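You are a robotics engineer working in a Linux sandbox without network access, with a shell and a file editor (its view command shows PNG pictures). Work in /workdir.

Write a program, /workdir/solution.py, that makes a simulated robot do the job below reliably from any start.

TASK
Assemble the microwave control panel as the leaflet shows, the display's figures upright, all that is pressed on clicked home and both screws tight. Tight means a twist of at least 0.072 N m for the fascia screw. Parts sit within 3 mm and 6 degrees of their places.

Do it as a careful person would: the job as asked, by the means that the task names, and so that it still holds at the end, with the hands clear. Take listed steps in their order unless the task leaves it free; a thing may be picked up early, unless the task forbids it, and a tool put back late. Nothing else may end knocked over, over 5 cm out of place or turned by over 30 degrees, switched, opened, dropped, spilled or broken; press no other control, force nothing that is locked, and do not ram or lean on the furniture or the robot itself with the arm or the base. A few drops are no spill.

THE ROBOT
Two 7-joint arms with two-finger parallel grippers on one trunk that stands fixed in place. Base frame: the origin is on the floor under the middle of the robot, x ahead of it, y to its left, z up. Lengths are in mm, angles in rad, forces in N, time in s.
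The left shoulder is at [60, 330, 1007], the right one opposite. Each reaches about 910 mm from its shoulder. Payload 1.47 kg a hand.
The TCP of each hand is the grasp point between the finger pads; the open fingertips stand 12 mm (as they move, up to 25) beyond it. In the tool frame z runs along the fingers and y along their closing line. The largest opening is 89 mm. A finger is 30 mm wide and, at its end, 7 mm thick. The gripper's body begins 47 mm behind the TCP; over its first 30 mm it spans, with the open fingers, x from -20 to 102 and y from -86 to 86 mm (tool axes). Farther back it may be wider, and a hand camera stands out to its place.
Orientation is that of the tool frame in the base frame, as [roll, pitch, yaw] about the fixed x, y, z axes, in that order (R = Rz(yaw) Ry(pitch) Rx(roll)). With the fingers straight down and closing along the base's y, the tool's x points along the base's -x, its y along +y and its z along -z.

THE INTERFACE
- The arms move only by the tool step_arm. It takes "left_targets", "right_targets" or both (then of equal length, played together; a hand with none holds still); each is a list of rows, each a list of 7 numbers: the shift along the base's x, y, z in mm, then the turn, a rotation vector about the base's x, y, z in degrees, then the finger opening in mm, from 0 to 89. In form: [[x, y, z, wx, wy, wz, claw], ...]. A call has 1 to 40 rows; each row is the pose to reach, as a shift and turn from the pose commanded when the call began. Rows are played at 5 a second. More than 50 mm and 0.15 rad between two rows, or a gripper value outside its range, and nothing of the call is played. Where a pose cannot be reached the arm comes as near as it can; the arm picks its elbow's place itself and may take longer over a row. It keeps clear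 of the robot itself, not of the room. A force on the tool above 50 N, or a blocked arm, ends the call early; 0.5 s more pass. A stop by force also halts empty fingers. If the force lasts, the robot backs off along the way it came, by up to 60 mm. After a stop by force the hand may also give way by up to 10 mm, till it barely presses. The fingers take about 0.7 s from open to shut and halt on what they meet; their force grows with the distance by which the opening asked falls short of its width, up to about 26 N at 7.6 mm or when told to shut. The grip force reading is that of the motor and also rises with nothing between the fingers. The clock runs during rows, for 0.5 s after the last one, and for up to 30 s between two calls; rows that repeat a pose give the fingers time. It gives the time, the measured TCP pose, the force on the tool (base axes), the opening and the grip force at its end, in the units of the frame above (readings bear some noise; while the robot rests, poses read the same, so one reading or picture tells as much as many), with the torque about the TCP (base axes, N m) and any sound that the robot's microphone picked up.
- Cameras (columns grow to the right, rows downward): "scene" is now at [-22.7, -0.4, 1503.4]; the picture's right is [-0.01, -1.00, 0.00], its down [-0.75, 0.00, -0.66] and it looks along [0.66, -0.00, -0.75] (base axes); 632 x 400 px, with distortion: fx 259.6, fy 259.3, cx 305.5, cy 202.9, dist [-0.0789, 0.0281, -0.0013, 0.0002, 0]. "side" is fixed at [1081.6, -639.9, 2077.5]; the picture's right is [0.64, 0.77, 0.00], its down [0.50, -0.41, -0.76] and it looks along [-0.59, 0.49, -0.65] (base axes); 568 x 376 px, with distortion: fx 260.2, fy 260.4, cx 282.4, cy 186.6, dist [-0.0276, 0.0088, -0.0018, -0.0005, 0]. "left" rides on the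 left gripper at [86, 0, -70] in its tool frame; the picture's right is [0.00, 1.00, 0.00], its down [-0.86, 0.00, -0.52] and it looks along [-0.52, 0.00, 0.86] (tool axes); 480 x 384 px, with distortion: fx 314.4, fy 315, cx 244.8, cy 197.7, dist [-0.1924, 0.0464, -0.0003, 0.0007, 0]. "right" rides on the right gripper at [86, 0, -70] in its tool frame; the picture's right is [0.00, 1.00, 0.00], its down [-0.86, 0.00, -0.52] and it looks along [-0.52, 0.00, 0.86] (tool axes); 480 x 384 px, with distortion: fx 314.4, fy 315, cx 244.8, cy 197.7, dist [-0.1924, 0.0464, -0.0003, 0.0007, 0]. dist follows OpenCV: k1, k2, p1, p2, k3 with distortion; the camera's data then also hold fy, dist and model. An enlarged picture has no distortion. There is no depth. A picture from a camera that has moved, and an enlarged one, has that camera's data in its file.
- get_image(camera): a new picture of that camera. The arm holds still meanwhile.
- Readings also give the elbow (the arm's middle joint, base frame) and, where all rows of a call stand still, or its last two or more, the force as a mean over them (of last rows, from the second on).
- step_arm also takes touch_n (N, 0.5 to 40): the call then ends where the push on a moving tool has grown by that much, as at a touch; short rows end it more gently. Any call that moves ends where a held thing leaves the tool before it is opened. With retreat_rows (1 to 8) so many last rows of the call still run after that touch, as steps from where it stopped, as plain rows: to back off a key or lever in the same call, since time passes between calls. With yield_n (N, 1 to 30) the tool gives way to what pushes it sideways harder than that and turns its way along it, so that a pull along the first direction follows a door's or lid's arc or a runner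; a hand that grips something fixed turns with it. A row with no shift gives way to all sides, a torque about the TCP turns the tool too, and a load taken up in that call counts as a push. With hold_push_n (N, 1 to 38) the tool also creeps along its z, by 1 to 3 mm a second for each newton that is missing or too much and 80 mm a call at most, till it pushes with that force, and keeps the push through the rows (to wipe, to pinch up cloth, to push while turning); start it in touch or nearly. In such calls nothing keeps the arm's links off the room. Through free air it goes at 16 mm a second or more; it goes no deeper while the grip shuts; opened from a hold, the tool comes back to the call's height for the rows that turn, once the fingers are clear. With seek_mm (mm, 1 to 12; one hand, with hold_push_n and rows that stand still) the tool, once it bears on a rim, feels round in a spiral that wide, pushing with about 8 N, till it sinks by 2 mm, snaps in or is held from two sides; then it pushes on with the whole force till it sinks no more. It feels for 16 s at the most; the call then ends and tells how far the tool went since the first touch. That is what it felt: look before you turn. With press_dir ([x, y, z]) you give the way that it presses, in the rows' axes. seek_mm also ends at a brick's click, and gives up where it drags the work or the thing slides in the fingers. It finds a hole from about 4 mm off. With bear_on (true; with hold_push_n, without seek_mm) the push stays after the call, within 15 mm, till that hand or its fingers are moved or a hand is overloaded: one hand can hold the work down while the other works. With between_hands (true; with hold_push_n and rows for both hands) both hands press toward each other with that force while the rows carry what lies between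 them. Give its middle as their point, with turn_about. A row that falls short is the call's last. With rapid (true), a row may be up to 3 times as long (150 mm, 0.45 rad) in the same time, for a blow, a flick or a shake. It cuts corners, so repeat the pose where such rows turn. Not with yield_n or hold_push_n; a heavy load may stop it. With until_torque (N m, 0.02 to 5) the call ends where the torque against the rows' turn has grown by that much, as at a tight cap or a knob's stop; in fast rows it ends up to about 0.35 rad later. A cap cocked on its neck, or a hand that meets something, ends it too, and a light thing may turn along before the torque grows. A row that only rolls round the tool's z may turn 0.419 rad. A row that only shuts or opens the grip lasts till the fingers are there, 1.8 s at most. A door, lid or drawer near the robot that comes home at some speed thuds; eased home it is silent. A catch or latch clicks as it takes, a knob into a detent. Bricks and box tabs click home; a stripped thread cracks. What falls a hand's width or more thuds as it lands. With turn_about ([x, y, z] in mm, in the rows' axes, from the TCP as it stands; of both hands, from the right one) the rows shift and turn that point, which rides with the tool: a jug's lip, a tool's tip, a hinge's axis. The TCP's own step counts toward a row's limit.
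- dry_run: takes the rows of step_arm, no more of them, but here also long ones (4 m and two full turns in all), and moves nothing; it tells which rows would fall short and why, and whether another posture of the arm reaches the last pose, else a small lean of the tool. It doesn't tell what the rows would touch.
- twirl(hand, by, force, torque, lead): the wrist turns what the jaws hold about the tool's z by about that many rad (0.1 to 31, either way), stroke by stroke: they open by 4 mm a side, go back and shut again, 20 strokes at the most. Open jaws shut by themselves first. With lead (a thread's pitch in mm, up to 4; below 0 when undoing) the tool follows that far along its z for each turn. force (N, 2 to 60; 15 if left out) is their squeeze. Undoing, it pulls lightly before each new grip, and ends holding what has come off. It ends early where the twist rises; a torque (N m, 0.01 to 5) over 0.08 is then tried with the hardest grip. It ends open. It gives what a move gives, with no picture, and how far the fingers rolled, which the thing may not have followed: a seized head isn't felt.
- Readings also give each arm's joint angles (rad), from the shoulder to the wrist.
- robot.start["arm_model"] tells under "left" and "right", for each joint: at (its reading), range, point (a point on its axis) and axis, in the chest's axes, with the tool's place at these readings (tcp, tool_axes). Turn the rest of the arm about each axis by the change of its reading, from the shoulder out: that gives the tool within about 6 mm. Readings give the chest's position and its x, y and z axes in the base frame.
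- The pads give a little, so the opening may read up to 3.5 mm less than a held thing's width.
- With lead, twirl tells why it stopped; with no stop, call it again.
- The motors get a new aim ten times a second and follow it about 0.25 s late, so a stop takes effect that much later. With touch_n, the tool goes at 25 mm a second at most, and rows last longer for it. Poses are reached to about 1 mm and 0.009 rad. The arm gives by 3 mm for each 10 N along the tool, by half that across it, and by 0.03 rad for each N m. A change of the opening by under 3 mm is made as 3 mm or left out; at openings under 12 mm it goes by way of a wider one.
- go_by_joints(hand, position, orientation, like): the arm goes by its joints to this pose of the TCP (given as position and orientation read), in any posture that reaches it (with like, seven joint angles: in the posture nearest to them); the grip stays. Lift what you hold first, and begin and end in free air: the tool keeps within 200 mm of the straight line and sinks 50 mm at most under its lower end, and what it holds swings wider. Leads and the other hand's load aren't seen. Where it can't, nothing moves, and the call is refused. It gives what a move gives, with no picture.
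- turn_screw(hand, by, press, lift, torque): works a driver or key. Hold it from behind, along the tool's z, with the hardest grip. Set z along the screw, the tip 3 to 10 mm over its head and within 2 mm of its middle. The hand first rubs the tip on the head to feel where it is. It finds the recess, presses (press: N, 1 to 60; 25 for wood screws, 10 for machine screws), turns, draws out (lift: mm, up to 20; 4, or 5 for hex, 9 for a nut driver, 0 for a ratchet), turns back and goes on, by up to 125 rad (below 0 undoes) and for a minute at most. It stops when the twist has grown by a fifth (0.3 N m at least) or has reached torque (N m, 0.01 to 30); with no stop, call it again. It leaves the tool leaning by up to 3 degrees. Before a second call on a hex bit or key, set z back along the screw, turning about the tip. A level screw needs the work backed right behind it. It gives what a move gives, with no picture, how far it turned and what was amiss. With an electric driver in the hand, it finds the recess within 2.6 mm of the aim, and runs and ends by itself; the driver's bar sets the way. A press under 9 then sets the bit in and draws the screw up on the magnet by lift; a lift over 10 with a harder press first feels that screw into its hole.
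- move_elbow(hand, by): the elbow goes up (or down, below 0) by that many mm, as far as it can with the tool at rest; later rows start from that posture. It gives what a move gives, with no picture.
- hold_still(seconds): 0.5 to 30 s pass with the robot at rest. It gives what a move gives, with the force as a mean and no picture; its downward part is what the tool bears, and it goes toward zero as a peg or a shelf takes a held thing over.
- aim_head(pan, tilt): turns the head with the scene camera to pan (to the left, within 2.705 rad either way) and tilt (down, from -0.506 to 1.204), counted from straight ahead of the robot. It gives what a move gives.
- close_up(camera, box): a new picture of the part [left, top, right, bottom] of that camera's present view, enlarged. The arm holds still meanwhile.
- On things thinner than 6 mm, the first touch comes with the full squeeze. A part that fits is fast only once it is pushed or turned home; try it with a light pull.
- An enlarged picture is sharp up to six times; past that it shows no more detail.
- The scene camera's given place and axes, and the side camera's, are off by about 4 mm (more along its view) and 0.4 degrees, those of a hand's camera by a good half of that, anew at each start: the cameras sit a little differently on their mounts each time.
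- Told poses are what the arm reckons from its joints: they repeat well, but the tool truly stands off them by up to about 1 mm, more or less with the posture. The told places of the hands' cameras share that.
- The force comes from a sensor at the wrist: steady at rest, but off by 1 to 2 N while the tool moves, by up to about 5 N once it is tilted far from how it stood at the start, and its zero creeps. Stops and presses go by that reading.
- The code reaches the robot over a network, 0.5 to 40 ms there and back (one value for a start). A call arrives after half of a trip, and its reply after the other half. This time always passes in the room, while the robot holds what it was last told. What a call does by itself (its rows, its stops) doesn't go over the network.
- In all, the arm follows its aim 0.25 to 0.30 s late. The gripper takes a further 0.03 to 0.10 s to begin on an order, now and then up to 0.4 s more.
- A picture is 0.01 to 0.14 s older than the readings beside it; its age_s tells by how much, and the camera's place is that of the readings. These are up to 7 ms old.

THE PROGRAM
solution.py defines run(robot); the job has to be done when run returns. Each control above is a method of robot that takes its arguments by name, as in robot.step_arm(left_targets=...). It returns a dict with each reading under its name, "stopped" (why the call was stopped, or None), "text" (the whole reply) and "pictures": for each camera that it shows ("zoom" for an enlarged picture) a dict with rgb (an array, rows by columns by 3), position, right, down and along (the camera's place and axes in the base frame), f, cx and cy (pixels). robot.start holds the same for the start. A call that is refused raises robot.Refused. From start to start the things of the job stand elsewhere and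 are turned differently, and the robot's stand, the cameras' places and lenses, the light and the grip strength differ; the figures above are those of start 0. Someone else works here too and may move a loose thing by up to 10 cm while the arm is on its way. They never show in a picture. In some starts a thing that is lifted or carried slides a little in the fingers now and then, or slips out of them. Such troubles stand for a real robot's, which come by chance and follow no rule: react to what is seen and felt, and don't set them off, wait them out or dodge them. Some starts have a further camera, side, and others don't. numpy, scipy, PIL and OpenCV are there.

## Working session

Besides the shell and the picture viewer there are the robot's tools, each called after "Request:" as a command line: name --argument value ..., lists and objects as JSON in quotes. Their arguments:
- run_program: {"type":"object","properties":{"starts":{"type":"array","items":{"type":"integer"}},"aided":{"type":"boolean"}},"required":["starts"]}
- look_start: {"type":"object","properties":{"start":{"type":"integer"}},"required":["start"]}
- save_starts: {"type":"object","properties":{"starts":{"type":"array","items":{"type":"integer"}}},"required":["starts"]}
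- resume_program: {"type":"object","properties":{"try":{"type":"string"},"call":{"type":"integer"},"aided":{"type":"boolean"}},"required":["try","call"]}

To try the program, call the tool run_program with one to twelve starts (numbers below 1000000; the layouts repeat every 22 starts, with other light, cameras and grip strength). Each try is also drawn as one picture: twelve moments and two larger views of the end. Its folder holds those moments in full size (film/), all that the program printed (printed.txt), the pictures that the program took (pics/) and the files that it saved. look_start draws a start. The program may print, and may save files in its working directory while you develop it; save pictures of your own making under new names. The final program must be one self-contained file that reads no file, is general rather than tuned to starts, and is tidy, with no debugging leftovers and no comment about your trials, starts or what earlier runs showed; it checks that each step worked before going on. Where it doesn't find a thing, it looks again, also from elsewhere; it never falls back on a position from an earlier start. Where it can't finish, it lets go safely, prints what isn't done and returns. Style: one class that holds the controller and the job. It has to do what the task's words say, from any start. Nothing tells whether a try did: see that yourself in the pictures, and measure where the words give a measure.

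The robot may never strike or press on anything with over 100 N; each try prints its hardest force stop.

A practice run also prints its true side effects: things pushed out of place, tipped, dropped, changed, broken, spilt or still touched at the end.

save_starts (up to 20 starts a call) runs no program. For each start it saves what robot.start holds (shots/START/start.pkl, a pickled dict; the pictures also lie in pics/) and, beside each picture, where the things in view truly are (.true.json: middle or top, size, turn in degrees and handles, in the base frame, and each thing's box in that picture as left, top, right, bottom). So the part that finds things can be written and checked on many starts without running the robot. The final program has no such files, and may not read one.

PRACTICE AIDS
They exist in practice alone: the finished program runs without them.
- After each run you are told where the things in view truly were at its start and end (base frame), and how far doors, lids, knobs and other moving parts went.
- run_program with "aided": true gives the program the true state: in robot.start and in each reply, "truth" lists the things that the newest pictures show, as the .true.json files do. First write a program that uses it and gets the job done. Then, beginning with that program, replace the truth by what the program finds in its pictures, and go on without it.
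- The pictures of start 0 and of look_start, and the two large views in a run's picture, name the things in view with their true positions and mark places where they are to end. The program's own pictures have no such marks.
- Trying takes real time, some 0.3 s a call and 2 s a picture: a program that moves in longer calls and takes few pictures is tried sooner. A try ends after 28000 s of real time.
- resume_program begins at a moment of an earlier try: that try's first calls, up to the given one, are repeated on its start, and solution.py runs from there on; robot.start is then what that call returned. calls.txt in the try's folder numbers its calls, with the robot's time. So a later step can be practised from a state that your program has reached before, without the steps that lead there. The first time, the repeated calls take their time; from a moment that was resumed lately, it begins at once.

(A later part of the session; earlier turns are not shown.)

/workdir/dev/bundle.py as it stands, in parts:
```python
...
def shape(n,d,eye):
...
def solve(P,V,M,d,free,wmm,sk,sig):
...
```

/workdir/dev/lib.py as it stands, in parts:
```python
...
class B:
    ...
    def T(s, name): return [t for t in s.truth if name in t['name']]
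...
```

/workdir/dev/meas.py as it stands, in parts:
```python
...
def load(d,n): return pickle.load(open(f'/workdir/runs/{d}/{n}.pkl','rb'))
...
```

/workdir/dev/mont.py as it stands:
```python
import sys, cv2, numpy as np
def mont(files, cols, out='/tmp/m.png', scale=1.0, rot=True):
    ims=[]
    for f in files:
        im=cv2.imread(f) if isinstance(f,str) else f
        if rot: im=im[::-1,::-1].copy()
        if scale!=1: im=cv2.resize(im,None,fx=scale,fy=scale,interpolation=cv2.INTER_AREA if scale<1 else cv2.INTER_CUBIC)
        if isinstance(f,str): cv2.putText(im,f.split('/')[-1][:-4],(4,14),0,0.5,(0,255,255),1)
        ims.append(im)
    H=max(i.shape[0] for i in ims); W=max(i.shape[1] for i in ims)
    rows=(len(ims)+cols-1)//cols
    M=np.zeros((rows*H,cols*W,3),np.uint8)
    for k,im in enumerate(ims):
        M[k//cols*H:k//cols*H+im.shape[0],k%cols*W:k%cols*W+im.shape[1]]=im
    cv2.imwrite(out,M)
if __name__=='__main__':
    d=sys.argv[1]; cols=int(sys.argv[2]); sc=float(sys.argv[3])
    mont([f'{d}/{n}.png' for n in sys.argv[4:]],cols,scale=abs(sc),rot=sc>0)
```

View /tmp/m.png

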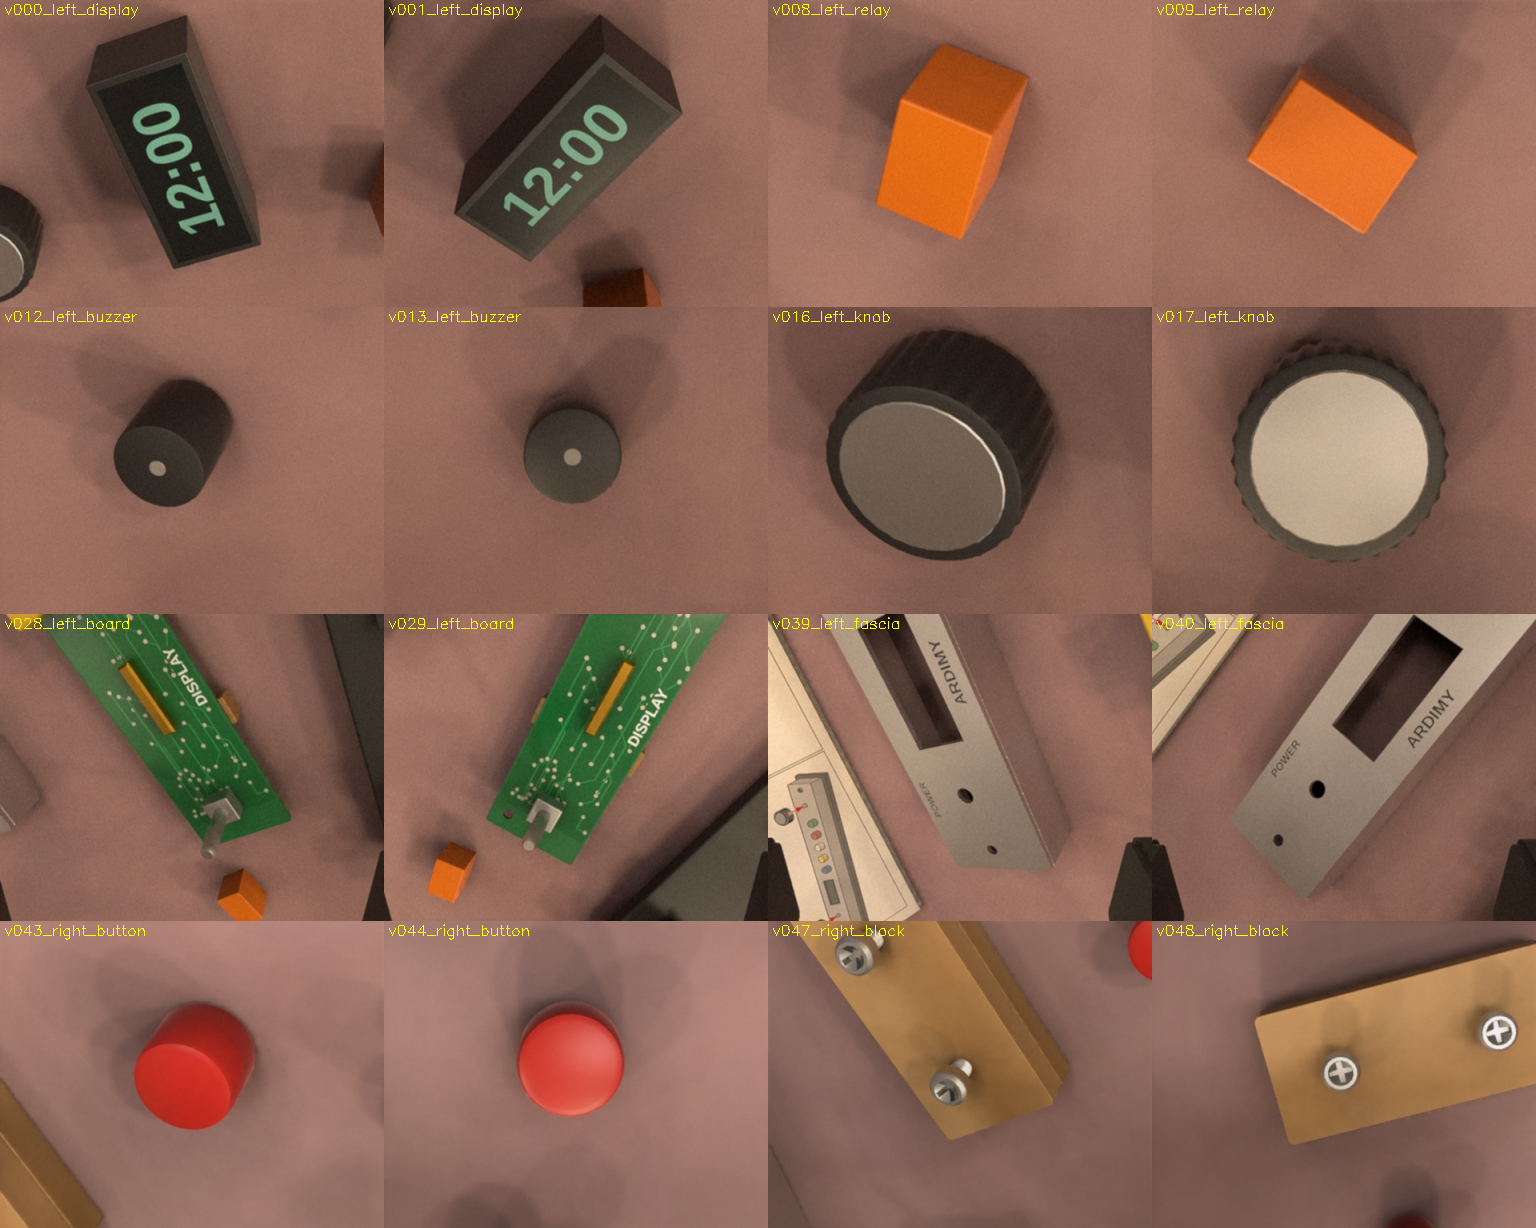

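```bash
cd /workdir; python3 - <<'E'
import pickle,numpy as np,glob
np.set_printoptions(precision=3,suppress=True,linewidth=170)
for f in ['o_left0','c_left0','c_left3','c_left6']:
    p=pickle.load(open(f'runs/027_start22/{f}.pkl','rb'))
    print(f,p['R'].T@p['along'],p['R'].T@(p['position']-p['tcp']),p['f'],p['cx'],p['cy'],np.array(p['box']),p['rgb'].shape)
print([k for k in p])
print(p['position'],p['along'],p['right'])
for s in (22,23,25,26,27,28,29,30):
    th=pickle.load(open(f'runs/027_start{s}/things.pkl','rb'))
    print(s,[(t['name'],t['centre'],t['size'],t['yaw']) for t in th if 'leaflet' in t['name']])
print([(t['name'],t['size']) for t in th])
for f in sorted(glob.glob('runs/025*/g.txt')): print(f,open(f).read().strip())
st=pickle.load(open(glob.glob('shots/*/start.pkl')[0],'rb'))
print(st['arm_model']['left']); print({k:v for k,v in st['pictures']['left'].items() if k!='rgb'})
print(st.keys())
E
ls shots; cat runs/027_start22/calls.txt | head -12
```

```text
o_left0 [-0.518  0.     0.856] [ 85.216  -0.163 -70.536] 257.0 246.3 197.9 [  0   0 480 384] (384, 480, 3)
c_left0 [-0.516  0.002  0.856] [ 85.601   0.44  -70.2  ] 728.0 238.4 209.9 [145.482 110.267 345.482 270.267] (384, 480, 3)
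c_left3 [-0.518 -0.001  0.856] [ 85.765  -0.236 -70.573] 1237.1 241.7 507.7 [186.359  73.348 302.488 166.251] (384, 480, 3)
c_left6 [-0.518  0.001  0.855] [ 85.087   0.139 -70.197] 809.5 240.9 256.4 [154.478 101.818 334.478 245.818] (384, 480, 3)
['position', 'right', 'down', 'along', 'f', 'cx', 'cy', 'age_s', 'rgb', 'tcp', 'R', 'q', 'truth', 'hand', 'box']
[648.1 222.9 920.7] [-0.516 -0.362 -0.776] [ 0.002 -0.907  0.422]
22 []
23 []
25 []
26 []
27 []
28 []
29 []
30 []
[('panel housing', [352.0, 72.0, 39.0]), ('panel circuit board', [292.0, 44.0, 36.0]), ('panel fascia', [340.0, 56.0, 30.0]), ('display module', [56.0, 24.0, 23.0]), ('plug-in relay', [20.0, 14.0, 17.0]), ('plug-in relay', [20.0, 14.0, 17.0]), ('buzzer', [14.0, 14.0, 14.0]), ('blue panel button', [16.0, 16.0, 12.0]), ('yellow panel button', [16.0, 16.0, 12.0]), ('white panel button', [16.0, 16.0, 12.0]), ('red panel button', [16.0, 16.0, 12.0]), ('green panel button', [16.0, 16.0, 12.0]), ('panel knob', [30.0, 30.0, 17.0]), ('panel knob', [30.0, 30.0, 17.0]), ('fascia screw', [9.0, 9.0, 18.0]), ('fascia screw', [9.0, 9.0, 18.0])]
runs/025_start0/g.txt [21.0, 21.0, 21.0, 21.6][0.0, -0.2, 1006.9]
runs/025_start2/g.txt [19.7, 19.9, 22.9, 22.8][0.0, -0.1, 1007.0]
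runs/025_start23/g.txt [19.2, 19.4, 22.5, 22.7][0.0, -0.1, 1007.1]
runs/025_start47/g.txt [20.2, 20.5, 22.3, 22.9][-0.0, -0.1, 1006.9]
runs/025_start70/g.txt [20.0, 20.2, 19.0, 19.5][-0.1, 0.1, 1007.1]
runs/025_start93/g.txt [19.0, 19.9, 23.1, 22.6][-0.1, -0.1, 1007.1]
{'at': [1.18508, -0.68399, -0.69307, 2.23385, -0.41731, 1.4776, -2.4864], 'range': [[-3.05433, 3.05433], [-2.02458, 2.05949], [-3.05433, 3.05433], [-0.05236, 3.15905], [-3.05433, 3.05433], [-1.65806, 3.10669], [-3.05433, 3.05433]], 'point': [[60.0, 330.0, 0.0], [60.0, 330.0, 0.0], [-9.7, 501.5, 227.1], [33.2, 485.1, 252.6], [328.1, 298.4, 290.9], [328.1, 298.4, 290.9], [388.3, 252.1, 193.9]], 'axis': [[0.0, 0.0, -1.0], [0.9265, 0.3762, 0.0], [0.2377, -0.5854, -0.7751], [0.5264, 0.7483, -0.4037], [-0.7897, 0.6063, 0.094], [0.609, 0.7932, -0.0003], [0.0009, -0.0004, 1.0]], 'slides': [False, False, False, False, False, False, False], 'tcp': [388.1, 252.2, 44.1], 'tool_axes': [[-1.0, -0.0005, 0.0009], [-0.0005, 1.0, 0.0004], [-0.0009, 0.0004, -1.0]]}
{'position': array([ 302.6,  252.6, 1121.8]), 'right': array([-0.001,  1.   , -0.001]), 'down': array([0.857, 0.001, 0.516]), 'along': array([ 0.516, -0.   , -0.857]), 'f': 314.4, 'cx': 244.8, 'cy': 197.7, 'fy': 315.0, 'dist': array([-0.192,  0.046, -0.   ,  0.001,  0.   ]), 'model': 'radial', 'age_s': 0.026}
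dict_keys(['stopped', 'text', 't', 'left_position', 'left_orientation', 'left_ft_force', 'left_torque', 'left_opening', 'left_grip_force', 'left_joint angles', 'left_elbow', 'right_position', 'right_orientation', 'right_ft_force', 'right_torque', 'right_opening', 'right_grip_force', 'right_joint angles', 'right_elbow', 'chest position', 'chest axes', 'pictures', 'arm_model'])
0
1
10
2
3
4
5
6
7
8
9
1 4.7 s go_by_joints
2 4.7 s close_up
3 7.3 s go_by_joints
4 7.3 s close_up
5 10.3 s go_by_joints
6 10.3 s close_up
7 12.8 s go_by_joints
8 12.8 s close_up
9 15.4 s go_by_joints
10 15.4 s close_up
11 16.5 s go_by_joints
12 16.6 s close_up
```

```bash
cd /workdir; cat > /tmp/col.py <<'E'
import pickle,numpy as np,cv2,collections
np.set_printoptions(precision=2,suppress=True,linewidth=170)
S=collections.defaultdict(list)
for s in (22,23,25,26,27,28,29,30):
    th=pickle.load(open(f'runs/027_start{s}/things.pkl','rb'))
    for n in ('o_left0','o_left1','o_right0'):
        p=pickle.load(open(f'runs/027_start{s}/{n}.pkl','rb')); A=np.array([p['right'],p['down'],p['along']])
        def px(P):
            c=(np.array(P,float)-p['position'])@A.T; return c[...,:2]/c[...,2:]*p['f']+(p['cx'],p['cy'])
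        img=cv2.GaussianBlur(p['rgb'].astype(np.float32),(0,0),0.8)
        g=np.stack(np.meshgrid(np.arange(500,900,8),np.arange(-440,500,8),[740]),-1).reshape(-1,3); uv=px(g); ok=(uv>0).all(1)&(uv<(479,383)).all(1)
        c=img[uv[ok,1].astype(int),uv[ok,0].astype(int)]; T=np.median(c,0)
        if n!='o_left1': print(s,n,T)
        r=np.log((c+4)/(T+4)); near=np.abs(r-r.mean(1,keepdims=True)).max(1)<0.06
        S['table']+=list(r[near][::40])
        pts=[(t['name'],np.array(t['centre'])+[0,0,t['size'][2]/2*(0 if 'hous' in t['name'] else -1 if 'board' in t['name'] else 0.8)]) for t in th if 'screw' not in t['name']]
        sc=[t['centre'] for t in th if 'screw' in t['name']]; pts.append(('block',np.mean(sc,0)))
        for nme,P in pts:
            if 'board' in nme: P=P+[0,40,0]
            u,v=px(P)
            if 3<u<476 and 3<v<380: S[nme].append(np.log((cv2.getRectSubPix(img,(1,1),(float(u),float(v)))[0,0]+4)/(T+4)))
for k,v in S.items():
    v=np.array(v); f=np.stack([v.mean(1),v[:,0]-v[:,1],v[:,2]-v[:,1]],1)
    print(f'{k:22s}',len(v),'med',np.median(f,0),'min',np.percentile(f,2,0),'max',np.percentile(f,98,0))
E
python3 /tmp/col.py
```

```text
22 o_left0 [129.03 103.75 101.55]
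22 o_right0 [118.98  91.35  84.71]
23 o_left0 [150.63 113.54  98.44]
23 o_right0 [130.35 100.43  87.3 ]
25 o_left0 [177.21 131.03 115.01]
25 o_right0 [163.58 119.53 102.21]
26 o_left0 [111.07  86.66  79.82]
26 o_right0 [113.99  88.78  80.96]
27 o_left0 [130.3   99.6   86.72]
27 o_right0 [121.55  92.22  79.29]
28 o_left0 [123.8   97.15  90.19]
28 o_right0 [124.46  99.18  88.21]
29 o_left0 [134.3  100.32  87.9 ]
29 o_right0 [116.55  92.33  83.1 ]
30 o_left0 [151.12 111.84  98.08]
30 o_right0 [148.12 111.34  97.32]
table                  2089 med [0.01 0.01 0.  ] min [-0.53 -0.05 -0.03] max [0.13 0.03 0.03]
panel housing          24 med [-0.57 -0.2  -0.01] min [-0.97 -0.21 -0.04] max [-0.37 -0.17  0.02]
panel circuit board    24 med [-0.61 -0.91 -0.47] min [-1.02 -1.05 -0.72] max [-0.38 -0.32 -0.38]
panel fascia           24 med [ 0.19 -0.19 -0.  ] min [-0.01 -0.21 -0.01] max [ 0.37 -0.17  0.01]
display module         16 med [-0.27 -0.53 -0.05] min [-0.82 -0.63 -0.1 ] max [ 0.47 -0.23  0.01]
plug-in relay          33 med [-0.14  0.36 -0.78] min [-0.27  0.26 -1.17] max [ 0.16  0.41 -0.37]
buzzer                 16 med [-0.53 -0.16 -0.01] min [-0.88 -0.2  -0.04] max [-0.32 -0.07  0.  ]
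blue panel button      16 med [-0.11 -0.43  0.41] min [-0.31 -0.54  0.34] max [ 0.02 -0.3   0.49]
yellow panel button    17 med [ 0.2  -0.04 -0.91] min [ 0.04 -0.17 -1.22] max [ 0.34 -0.   -0.64]
white panel button     16 med [ 0.61 -0.19 -0.03] min [-0.65 -0.22 -0.07] max [ 0.71 -0.12 -0.  ]
red panel button       17 med [-0.15  0.65 -0.03] min [-1.01  0.46 -0.1 ] max [-0.03  0.96 -0.01]
green panel button     16 med [-0.23 -0.58 -0.39] min [-0.43 -0.71 -0.53] max [-0.02 -0.44 -0.31]
panel knob             33 med [ 0.14 -0.2   0.  ] min [-0.17 -0.21 -0.03] max [ 0.6  -0.18  0.02]
block                  16 med [ 0.01  0.04 -0.37] min [-0.06  0.01 -0.4 ] max [ 0.11  0.06 -0.34]
```

```bash
mkdir -p /workdir/src; cd /workdir; cat > src/main.py <<'E'
"""Assembles the microwave control panel with two arms and their hand cameras.

Lengths are in mm, angles in degrees and poses are 4 x 4 matrices. A part's frame lies in the middle
of its underside, with u along it, v across it and z up.
"""
from itertools import product
from types import SimpleNamespace

import cv2
import numpy as np
from numpy.linalg import inv, norm
from scipy.optimize import linear_sum_assignment
from scipy.spatial.transform import Rotation


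def shift(x=0.0, y=0.0, z=0.0):
    return motion([x, y, z, 0, 0, 0])


def spin(x=0.0, y=0.0, z=0.0):
    return motion([0, 0, 0, x, y, z])


def motion(six):
    """The pose of a shift and a rotation vector."""
    pose = np.eye(4)
    pose[:3, :3] = cv2.Rodrigues(np.radians(np.array(six[3:], float)))[0]
    pose[:3, 3] = six[:3]
    return pose


def change(start, end):
    """The shift and the rotation vector that lead from one pose to another."""
    turn = Rotation.from_matrix(end[:3, :3] @ start[:3, :3].T).as_rotvec(degrees=True)
    return np.r_[end[:3, 3] - start[:3, 3], turn]


def moved(pose, six):
    """The pose, shifted and turned about its own origin."""
    result = spin(*six[3:]) @ pose
    result[:3, 3] = pose[:3, 3] + six[:3]
    return result


def carry(pose, points):
    return np.asarray(points, float) @ pose[:3, :3].T + pose[:3, 3]


def placed(shape, u, v, z):
    return [(a + u, b + v, c, d, low + z, high + z) for a, b, c, d, low, high in shape]


# A shape lists blocks as (u, v, half length, half width, bottom, top). A block without a width is
# round, and one without a height is a mark or a hole in a surface.
ENDS = (-1, 1)
STEMS = (-13, 13, 39, 65, 91)
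SHAPES = {
    "housing": [(0, 0, 176, 36, 3, 11)]
    + [(158 * end, 0, 8.5, 24.5, 11, 37) for end in ENDS]
    + [(158 * end, 0, 6.45, 22.45, 39, 39) for end in ENDS]
    + [(158 * end, 0, 2.1, 0, 39, 39) for end in ENDS]
    + [(138 * end, 14, 2, 0, 16, 22) for end in ENDS],
    "board": [(0, 0, 146, 22, 0, 1.6), (-11.2, 8.35, 12.9, 10.35, 1.6, 19.3)]
    + [(138 * end, 14, 2.3, 0, 1.6, 1.6) for end in ENDS]
    + [(126 * end, 0, 6, 6, 1.6, 9.6) for end in ENDS]
    + [(126 * end, 0, 3, 0, 9.6, 34.3) for end in ENDS]
    + [(u, -12, 5, 5, 1.6, 5.6) for u in STEMS]
    + [(u, -12, 2.4, 0, 5.6, 32.2) for u in STEMS]
    + [(u, 11, 5.26, 1.8, 1.6, 7) for u in (30.85, 68.6)]
    + [(-70, 0, 15.8, 1.9, 1.6, 6.1), (103.3, 12, 2.2, 0, 1.6, 6.8)],
    "fascia": [(0, 0, 170, 28, 0, 29.5), (-70, 0, 29.1, 13.1, 29.5, 29.5)]
    + [(158 * end, 0, 2.6, 0, 29.5, 29.5) for end in ENDS]
    + [(126 * end, 0, 3.95, 0, 29.5, 29.5) for end in ENDS]
    + [(u, -12, 3.46, 0, 29.5, 29.5) for u in STEMS]
    + [(u, 11.2, 7.9, 1.5, 29.5, 29.5) for u in STEMS],
    "display": [(0, 0, 27.9, 11.9, 0, 22.6)],
    "relay": [(0, 0, 9.9, 6.9, 0, 16.5)],
    "buzzer": [(0, 0, 6.9, 0, 0, 13.5), (0, 0, 1.2, 0, 13.5, 13.5)],
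    "knob": [(0, 0, 14.8, 0, 0, 16.4), (0, 0, 12.45, 0, 16.6, 16.6)],
    "button": [(0, 0, 7.8, 0, 0, 11.3)],
    "screw": [(0, 0, 4.5, 0, 14, 16.8), (0, 0, 2.5, 0, 1.5, 14)],
    "block": [(0, 0, 35, 16, 0, 17.4)],
}

# Colours as (brightness, red over green, blue over green): logarithms, relative to the table's.
PALETTE = [
    ("table", 0, 0, 0), ("table", -0.5, 0, 0), ("dark", -0.75, -0.18, 0), ("dark", -1.5, -0.05, 0),
    ("grey", 0.05, -0.2, 0), ("white", 0.6, -0.19, 0), ("wood", 0, 0.04, -0.37),
    ("orange", -0.15, 0.38, -0.7), ("yellow", 0.2, -0.05, -0.85), ("red", -0.15, 0.6, -0.03),
    ("green", -0.35, -0.65, -0.42), ("blue", -0.1, -0.43, 0.38), ("mint", -0.2, -0.55, -0.05),
]
BUTTONS = ("blue", "yellow", "white", "red", "green")
COLOURS = {
    "housing": ("dark",), "board": ("green",), "fascia": ("grey", "white"), "block": ("wood",),
    "display": ("dark", "grey", "white", "mint"), "relay": ("orange",), "buzzer": ("dark", "grey"),
    "knob": ("dark", "grey", "white"), **{colour: (colour,) for colour in BUTTONS},
}

SIDE = {"left": 1, "right": -1}
TABLE = 741.0
MAP = np.stack(np.meshgrid(np.arange(440, 1000, 2.0), np.arange(-640, 640, 2.0), indexing="ij"), -1)
FLAT = (20, 20, 2, 0, 0, 20)


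class PanelAssembler:
    """The robot's controller and the job."""

    def __init__(self, robot):
        self.robot = robot
        self.lens = {hand: np.zeros(7) for hand in SIDE}

    # Seeing

    @staticmethod
    def project(view, camera, points):
        local = carry(inv(camera), points)
        return local[..., :2] / np.maximum(local[..., 2:], 1) * view.f + view.centre

    @staticmethod
    def sample(image, pixels):
        pixels = pixels.astype(np.float32)
        return cv2.remap(image, pixels[..., 0], pixels[..., 1], cv2.INTER_LINEAR)

    @staticmethod
    def outline(shape, eye):
        """Points on the edges of a shape as seen from the eye, and the edges' directions."""
        lines, rows = [], []
        for u, v, length, width, low, high in shape:
            if width:
                posts = [(u + i * length, v + j * width) for i, j in ((1, 1), (-1, 1), (-1, -1), (1, -1))]
                lines += [((*posts[i - 1], z), (*posts[i], z)) for i in range(4) for z in {low, high}]
            else:
                angle = np.linspace(0, 2 * np.pi, int(10 + 3 * length), endpoint=False)
                cos, sin = np.cos(angle), np.sin(angle)
                rows += [np.c_[u + length * cos, v + length * sin, z + 0 * cos, -sin, cos, 0 * cos]
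                         for z in {low, high}]
                way = complex(eye[0] - u, eye[1] - v)
                flanks = np.angle(way) + np.arccos(min(1, length / abs(way))) * np.array(ENDS)
                posts = np.c_[u + length * np.cos(flanks), v + length * np.sin(flanks)]
            lines += [((*post, low), (*post, high)) for post in posts if high - low > 3]
        for start, end in np.array(lines, float):
            size = norm(end - start)
            steps = np.linspace(0, 1, int(3 + size / (1.5 + size / 100)))[1:-1, None]
            rows.append(np.c_[start + steps * (end - start), (end - start) / size + 0 * steps])
        return np.hsplit(np.vstack(rows), 2)

    @staticmethod
    def hidden(shape, points, eye, give=0.12):
        """Which points the shape hides from the eye."""
        ray = eye - points + 1e-7
        result = np.zeros(len(points), bool)
        for u, v, length, width, low, high in shape:
            if high == low:
                continue
            first = ((u - length + give, v - (width or length) + give, low + give) - points) / ray
            second = ((u + length - give, v + (width or length) - give, high - give) - points) / ray
            near, far = np.minimum(first, second).max(1), np.maximum(first, second).min(1)
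            if not width:
                offset, flat = points[:, :2] - (u, v), (ray[:, :2] ** 2).sum(1)
                middle = -(offset * ray[:, :2]).sum(1) / flat
                half = middle ** 2 - ((offset ** 2).sum(1) - (length - give) ** 2) / flat
                half = np.sqrt(np.maximum(half, 0))
                near, far = np.maximum(near, middle - half), np.minimum(far, middle + half)
            result |= (far > np.maximum(near, 0)) & (near < 1)
        return result

    def visible(self, view, shape, pose):
        """The camera in the part's frame, and the edge points that it sees with their directions."""
        camera = inv(pose) @ view.camera
        eye = camera[:3, 3]
        points, along = self.outline(shape, eye)
        pixels = self.project(view, camera, points)
        across = np.cross(along, points - eye)
        keep = (pixels > 8).all(1) & (pixels < np.array(view.image.shape[1::-1]) - 8).all(1)
        keep &= norm(across, axis=1) > 0.25 * norm(points - eye, axis=1)
        keep[keep] = ~self.hidden(shape, points[keep], eye)
        for blocker, place in view.blockers:
            local = inv(place) @ pose
            keep[keep] = ~self.hidden(blocker, carry(local, points[keep]), carry(local, eye), -1)
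        return camera, points[keep], along[keep], across[keep] / norm(across[keep], axis=1)[:, None]

    def search(self, shape, pose, views, span, twist):
        """Shifts and turns the pose over a grid till the shape's edges lie best on the pictures'."""
        steps = np.arange(-span, span + 0.1, 0.8)
        offsets = np.array(list(product(steps, steps, [0])))
        seen = [(view, *self.visible(view, shape, pose)) for view in views]
        cloud = np.vstack([entry[2] for entry in seen])
        if len(cloud) < 12:
            return pose
        pivot = cloud.mean(0)
        count = int(np.radians(twist) * norm((cloud - pivot)[:, :2], axis=1).max() / 1.2)
        turns = [shift(*pivot) @ spin(z=angle) @ shift(*-pivot)
                 for angle in np.arange(-count, count + 1) * twist / max(count, 1)]
        score = np.zeros((len(turns), len(offsets)))
        for view, camera, points, along, _ in seen:
            if not len(points):
                continue
            zoom = min(1, 2.2 * norm(pivot - camera[:3, 3]) / view.f)
            image = cv2.resize(view.image, None, fx=zoom, fy=zoom, interpolation=cv2.INTER_AREA)
            slope = (cv2.Sobel(image, -1, 1, 0) + 1j * cv2.Sobel(image, -1, 0, 1)) / 8
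            field = (slope ** 2).sum(2) / ((abs(slope) ** 2).sum(2) + 12)
            field = cv2.GaussianBlur(np.dstack([field.real, field.imag]), (0, 0), 0.8)
            for row, turn in zip(score, turns):
                pixels = self.project(view, camera, carry(turn, points))
                way = (self.project(view, camera, carry(turn, points + along)) - pixels) @ (1, 1j)
                pixels = self.project(view, camera, carry(turn, points) + offsets[:, None])
                found = self.sample(field, (pixels + 0.5) * zoom - 0.5) @ (1, 1j)
                row -= (found * np.conj(way / abs(way)) ** 2).real.sum(1)
        turn, offset = np.unravel_index(score.argmax(), score.shape)
        return pose @ shift(*offsets[offset]) @ turns[turn]

    def edges(self, view, shape, pose, window):
        """For each visible edge point: how far off the picture's edge lies, and how clear it is."""
        camera, points, along, across = self.visible(view, shape, pose)
        if not len(points):
            return camera, points, across, np.zeros(0), np.zeros(0)
        pixel = norm(points - camera[:3, 3], axis=1).mean() / view.f
        window = max(window, 2.5 * pixel)
        step = max(0.6 * pixel, 0.08)
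        reach = np.arange(-int(window / step) - 2, int(window / step) + 3) * step
        probes = points[:, None] + reach[:, None] * across[:, None]
        profile = sum(self.sample(view.image, self.project(view, camera, probes + side * along[:, None]))
                      for side in (-0.4, 0, 0.4)) / 3
        slope = norm(profile[:, 2:] - profile[:, :-2], axis=2) / (2 * step) * max(pixel, 0.15)
        before, here, after = slope[:, :-2], slope[:, 1:-1], slope[:, 2:]
        peaks = here * ((here >= before) & (here > after))
        index = np.argmax(np.sqrt(peaks) * np.exp(-0.7 * (reach[2:-2] / window) ** 2), 1)
        before, here, after, peaks = (values[np.arange(len(index)), index] for values in (before, here, after, peaks))
        fraction = np.clip(0.5 * (before - after) / np.minimum(before - 2 * here + after, -1e-6), -1, 1)
        return camera, points, across, reach[2:-2][index] + step * fraction, np.clip((peaks - 1) / 3, 0, 1)

    def fit(self, shape, pose, views, slack=FLAT, lens=None, windows=(2, 1.4, 1, 0.7, 0.7)):
        """Refines a pose on the pictures' edges, and the camera's own errors if a lens is given.

        Slack tells how far each coordinate of the pose may stray. Returns the pose and the share of
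        the edges that were found, in the direction where that share is least.
        """
        spread = np.r_[slack, np.array([2, 2, 2, 0.3, 0.3, 0.3, 0.01]) * (lens is not None), [0.2] * 3 * len(views)]
        spread[13:] *= len(views) > 1
        state = np.zeros(len(spread))
        for window in windows:
            rows, gaps, clear = [], [], []
            for index, view in enumerate(views):
                jolt = slice(13 + 3 * index, 16 + 3 * index)
                view = SimpleNamespace(**vars(view))
                view.camera = view.camera @ motion(state[6:12]) @ shift(*state[jolt])
                view.f *= 1 + state[12]
                camera, points, across, gap, strength = self.edges(view, shape, pose @ motion(state[:6]), window)
                local, normal = carry(inv(camera), points), across @ camera[:3, :3]
                row = np.zeros((len(points), len(state)))
                row[:, :13] = np.c_[across, np.radians(np.cross(points, across)), -normal,
                                    -np.radians(np.cross(local, normal)), (normal * local)[:, :2].sum(1)]
                row[:, jolt] = -normal
                rows.append(row), gaps.append(gap), clear.append(strength)
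            rows, gaps, clear = np.vstack(rows), np.concatenate(gaps), np.concatenate(clear)
            if len(gaps) < 12:
                return pose, 0.0
            gaps, scaled = gaps + rows @ state, rows * spread
            for _ in range(3):
                weight = 6 * clear / (1 + ((gaps - rows @ state) / (0.45 * window)) ** 2) ** 2
                normal = scaled.T * weight
                state = spread * np.linalg.solve(normal @ scaled + np.eye(len(state)), normal @ gaps)
        if lens is not None:
            lens += state[6:13]
        ways = (rows[:, :2] @ [np.cos(np.arange(8) * np.pi / 8), np.sin(np.arange(8) * np.pi / 8)]) ** 2
        found = clear * (abs(gaps - rows @ state) < 0.35)
        return pose @ motion(state[:6]), float((found @ ways / (ways.sum(0) + 1)).min())

    def match(self, shape, pose, views, span=8, twist=0, slack=FLAT):
        return self.fit(shape, self.search(shape, pose, views, span, twist), views, slack)

    def chart(self, view, height):
        """Names the colour of each cell of a map of the table, seen at this height above it."""
        pixels = self.project(view, view.camera, np.dstack([MAP, np.full(MAP.shape[:2], TABLE + height)]))
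        seen = self.sample(np.ones(view.image.shape[:2], np.float32), pixels) > 0.99
        colour = np.log(self.sample(view.image, pixels) + 4)
        colour -= np.median(colour[seen & (abs(MAP - (690, 20)) < (190, 460)).all(2)], 0)
        tone = np.dstack([colour.mean(2), colour[..., 0] - colour[..., 1], colour[..., 2] - colour[..., 1]])
        distance = norm((tone[:, :, None] - [entry[1:] for entry in PALETTE]) * (0.3, 1, 1), axis=3)
        return np.where(seen, np.array([entry[0] for entry in PALETTE])[distance.argmin(2)], "")

    def candidates(self, view, shape, colours, count):
        """Poses where a patch of the part's size and colours lies on the table, likeliest first."""
        _, _, length, width, _, height = shape[0]
        names = self.chart(view, 0.75 * height)
        inside, ground = np.isin(names, colours).astype(np.float32), (names == "table").astype(np.float32)
        size = int(length / 2 + 12)
        cells = 2.0 * np.stack(np.mgrid[-size:size + 1, -size:size + 1], -1)
        yaws = np.arange(-180, 0, min(10, 300 / length)) if width else [-90]
        scores = []
        for yaw in yaws:
            local = cells @ spin(z=yaw)[:2, :2]
            outside = (abs(local) - (length, width)).max(2) if width else norm(local, axis=2) - length
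            core, rim = outside < -1, (outside > 2 + 0.15 * height) & (outside < 7 + 0.15 * height)
            scores.append(cv2.filter2D(inside, -1, core / core.sum())
                          * cv2.filter2D(0.5 * (1 - inside + ground), -1, rim / rim.sum()))
        best, poses = np.max(scores, 0), []
        while len(poses) < count and best.max() > 0.3:
            cell = np.unravel_index(best.argmax(), best.shape)
            yaw = yaws[np.argmax([score[cell] for score in scores])]
            poses.append(shift(*MAP[cell], TABLE) @ spin(z=yaw))
            self.last = best.max()
            best[norm(MAP - MAP[cell], axis=2) < length + 10] = 0
        return poses
E
cat > dev/off.py <<'E'
import sys,pickle,glob,time; sys.path.insert(0,'/workdir/src')
from main import *
np.set_printoptions(precision=2,suppress=True,linewidth=170)
A=PanelAssembler.__new__(PanelAssembler)
MOUNT=np.eye(4); MOUNT[:3,:3]=np.array([[0,1,0],[-0.8563,0,-0.5165],[-0.5165,0,0.8563]]).T; MOUNT[:3,3]=86,0,-70
def load(f,lens=np.zeros(7),tool=False):
    p=pickle.load(open(f,'rb')); C=np.eye(4); C[:3,:3]=Rotation.from_matrix(np.array([p['right'],p['down'],p['along']]).T).as_matrix(); C[:3,3]=p['position']
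    T=np.eye(4); T[:3,:3]=p['R']; T[:3,3]=p['tcp']
    if tool: C=T@MOUNT
    img=p['rgb'].astype(np.float32); img*=140/np.percentile(img.mean(2),90)
    return SimpleNamespace(camera=C@motion(lens[:6]),f=p['f']*(1+lens[6]),centre=np.array([p['cx'],p['cy']]),image=cv2.GaussianBlur(img,(0,0),0.5 if p['f']<400 else 1.0),blockers=[],tool=T)
def yawof(T): return np.degrees(np.arctan2(T[1,0],T[0,0]))
def draw(view,shape,pose,w=0.7):
    cam,P,N,g,c=A.edges(view,shape,pose,w); im=np.clip(view.image[:,:,::-1]*1.3,0,255).astype(np.uint8).copy()
    for q,gi,ci in zip(A.project(view,cam,P),g,c): cv2.circle(im,tuple((q*16).astype(int)),16,(0,255,0) if abs(gi)<.35 and ci>.5 else (0,0,255) if ci>.5 else (255,128,0),-1,cv2.LINE_AA,4)
    return im
E
cat > /tmp/t1.py <<'E'
import sys; sys.path.insert(0,'/workdir/dev')
from off import *
N={'housing':'housing','board':'board','fascia':'panel fascia','display':'module','relay':'relay','buzzer':'buzzer','knob':'knob','block':'screw',**{c:c+' panel button' for c in BUTTONS}}
for s in (22,23,25,26,27,28,29,30):
    th=pickle.load(open(f'runs/027_start{s}/things.pkl','rb')); out=[]
    V={n:load(f'runs/027_start{s}/{n}.pkl') for n in ('o_left0','o_left1','o_right0')}
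    for k,n in N.items():
        v=V['o_left0' if k in('housing','board','fascia') else 'o_left1' if k in('display','relay','buzzer','knob') else 'o_right0']
        T=[t for t in th if t['name'].endswith(n)]
        if k=='block': T=[dict(centre=np.mean([t['centre'] for t in T],0),yaw=T[0]['yaw'])]
        t0=time.time(); C=A.candidates(v,SHAPES.get(k,SHAPES['button']),COLOURS[k],5)
        for t in T:
            d=[norm(c[:2,3]-t['centre'][:2]) for c in C]
            if not d: out.append(f'{k}:none'); continue
            i=int(np.argmin(d)); out.append(f"{k[:4]}#{i}/{len(C)}:{d[i]:.0f}"+(f"/{(yawof(C[i])-t['yaw']+90)%180-90:.0f}" if SHAPES.get(k,SHAPES['button'])[0][3] else ''))
    print(s,' '.join(out))
E
time python3 /tmp/t1.py
```

```text
22 hous#0/3:4/1 boar#0/3:6/-1 fasc#0/4:6/1 disp#0/5:4/0 rela#0/1:191/0 rela#0/1:3/30 buzz#0/5:3 knob#0/5:3 knob#1/5:2 bloc#0/5:2/-4 blue#0/1:3 yell#0/3:3 whit#0/5:1 red#0/1:2 gree#0/5:1
23 hous#0/5:1/0 boar#0/3:4/0 fasc#0/4:4/0 disp#0/5:3/3 rela#1/2:2/2 rela#0/2:0/-9 buzz#0/5:1 knob#1/5:1 knob#0/5:2 bloc#0/5:0/4 blue#0/1:1 yell#0/4:3 whit#0/5:4 red#0/1:3 gree#0/5:1
25 hous#0/4:2/0 boar#0/2:17/1 fasc#0/3:9/-0 disp#0/5:3/-4 rela#0/2:5/-9 rela#1/2:3/-1 buzz#0/5:3 knob#0/5:4 knob#1/5:3 bloc#0/5:0/-4 blue#0/1:1 yell#0/4:1 whit#0/5:1 red#0/1:1 gree#0/5:1
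26 hous#0/3:4/-1 boar#0/3:2/-1 fasc#0/4:3/-1 disp#0/5:3/-2 rela#1/2:4/10 rela#0/2:5/1 buzz#0/5:5 knob#0/5:8 knob#1/5:3 bloc#0/5:2/0 blue#0/1:4 yell#0/4:3 whit#0/5:3 red#0/1:2 gree#0/5:3
27 hous#0/4:4/1 boar#0/3:5/1 fasc#0/3:9/1 disp#0/5:2/5 relay:none relay:none buzz#0/5:4 knob#1/5:5 knob#0/5:4 bloc#0/5:1/-4 blue#0/1:1 yell#0/4:2 whit#0/5:2 red#0/1:2 gree#0/5:3
28 hous#0/3:4/-1 boar#0/3:3/-1 fasc#0/4:3/-1 disp#0/5:6/3 relay:none relay:none buzz#1/5:2 knob#0/5:3 knob#1/5:3 bloc#0/5:0/-2 blue#0/1:3 yell#0/4:2 whit#0/4:0 red#0/1:1 gree#0/5:2
29 hous#0/3:3/0 boar#0/3:3/-1 fasc#0/5:5/-1 disp#0/5:2/0 rela#1/2:2/-18 rela#0/2:4/1 buzz#0/5:3 knob#1/5:3 knob#0/5:1 bloc#0/5:3/3 blue#0/1:3 yell#0/5:1 whit#0/5:4 red#0/1:4 gree#0/5:3
30 hous#0/3:3/-0 boar#0/3:8/0 fasc#0/3:9/1 disp#0/5:2/-1 rela#0/1:4/11 rela#0/1:171/38 buzz#0/5:1 knob#0/5:3 knob#1/5:3 bloc#0/5:4/2 blue#0/1:4 yell#0/4:4 whit#0/5:4 red#0/1:3 gree#0/5:5
real	1m2.677s
user	0m58.451s
sys	0m4.448s
```

```bash
cd /workdir; sed -i 's|("orange", -0.15, 0.38, -0.7), |("orange", -0.15, 0.38, -0.7), ("orange", 0.1, 0.27, -0.35), |' src/main.py; cat > /tmp/t2.py <<'E'
import sys; sys.path.insert(0,'/workdir/dev')
from off import *
from mont import mont
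COL=dict(table=(170,150,200),dark=(20,20,20),grey=(128,128,128),white=(255,255,255),wood=(60,110,150),orange=(0,128,255),yellow=(0,255,255),red=(0,0,255),green=(0,160,0),blue=(255,0,0),mint=(200,255,120)); COL['']=(60,0,60)
ims=[]
for s,n in ((27,'o_left1'),(28,'o_left1'),(25,'o_left0'),(29,'o_right0')):
    v=load(f'runs/027_start{s}/{n}.pkl'); names=A.chart(v,12); im=np.zeros(names.shape+(3,),np.uint8)
    for k,c in COL.items(): im[names==k]=c
    o=A.sample(v.image,A.project(v,v.camera,np.dstack([MAP,np.full(MAP.shape[:2],753)])))[:,:,::-1]
    ims+=[np.clip(o,0,255).astype(np.uint8),im]
mont(ims,2,scale=1.2)
E
python3 /tmp/t2.py
```

```text
(no output)
```

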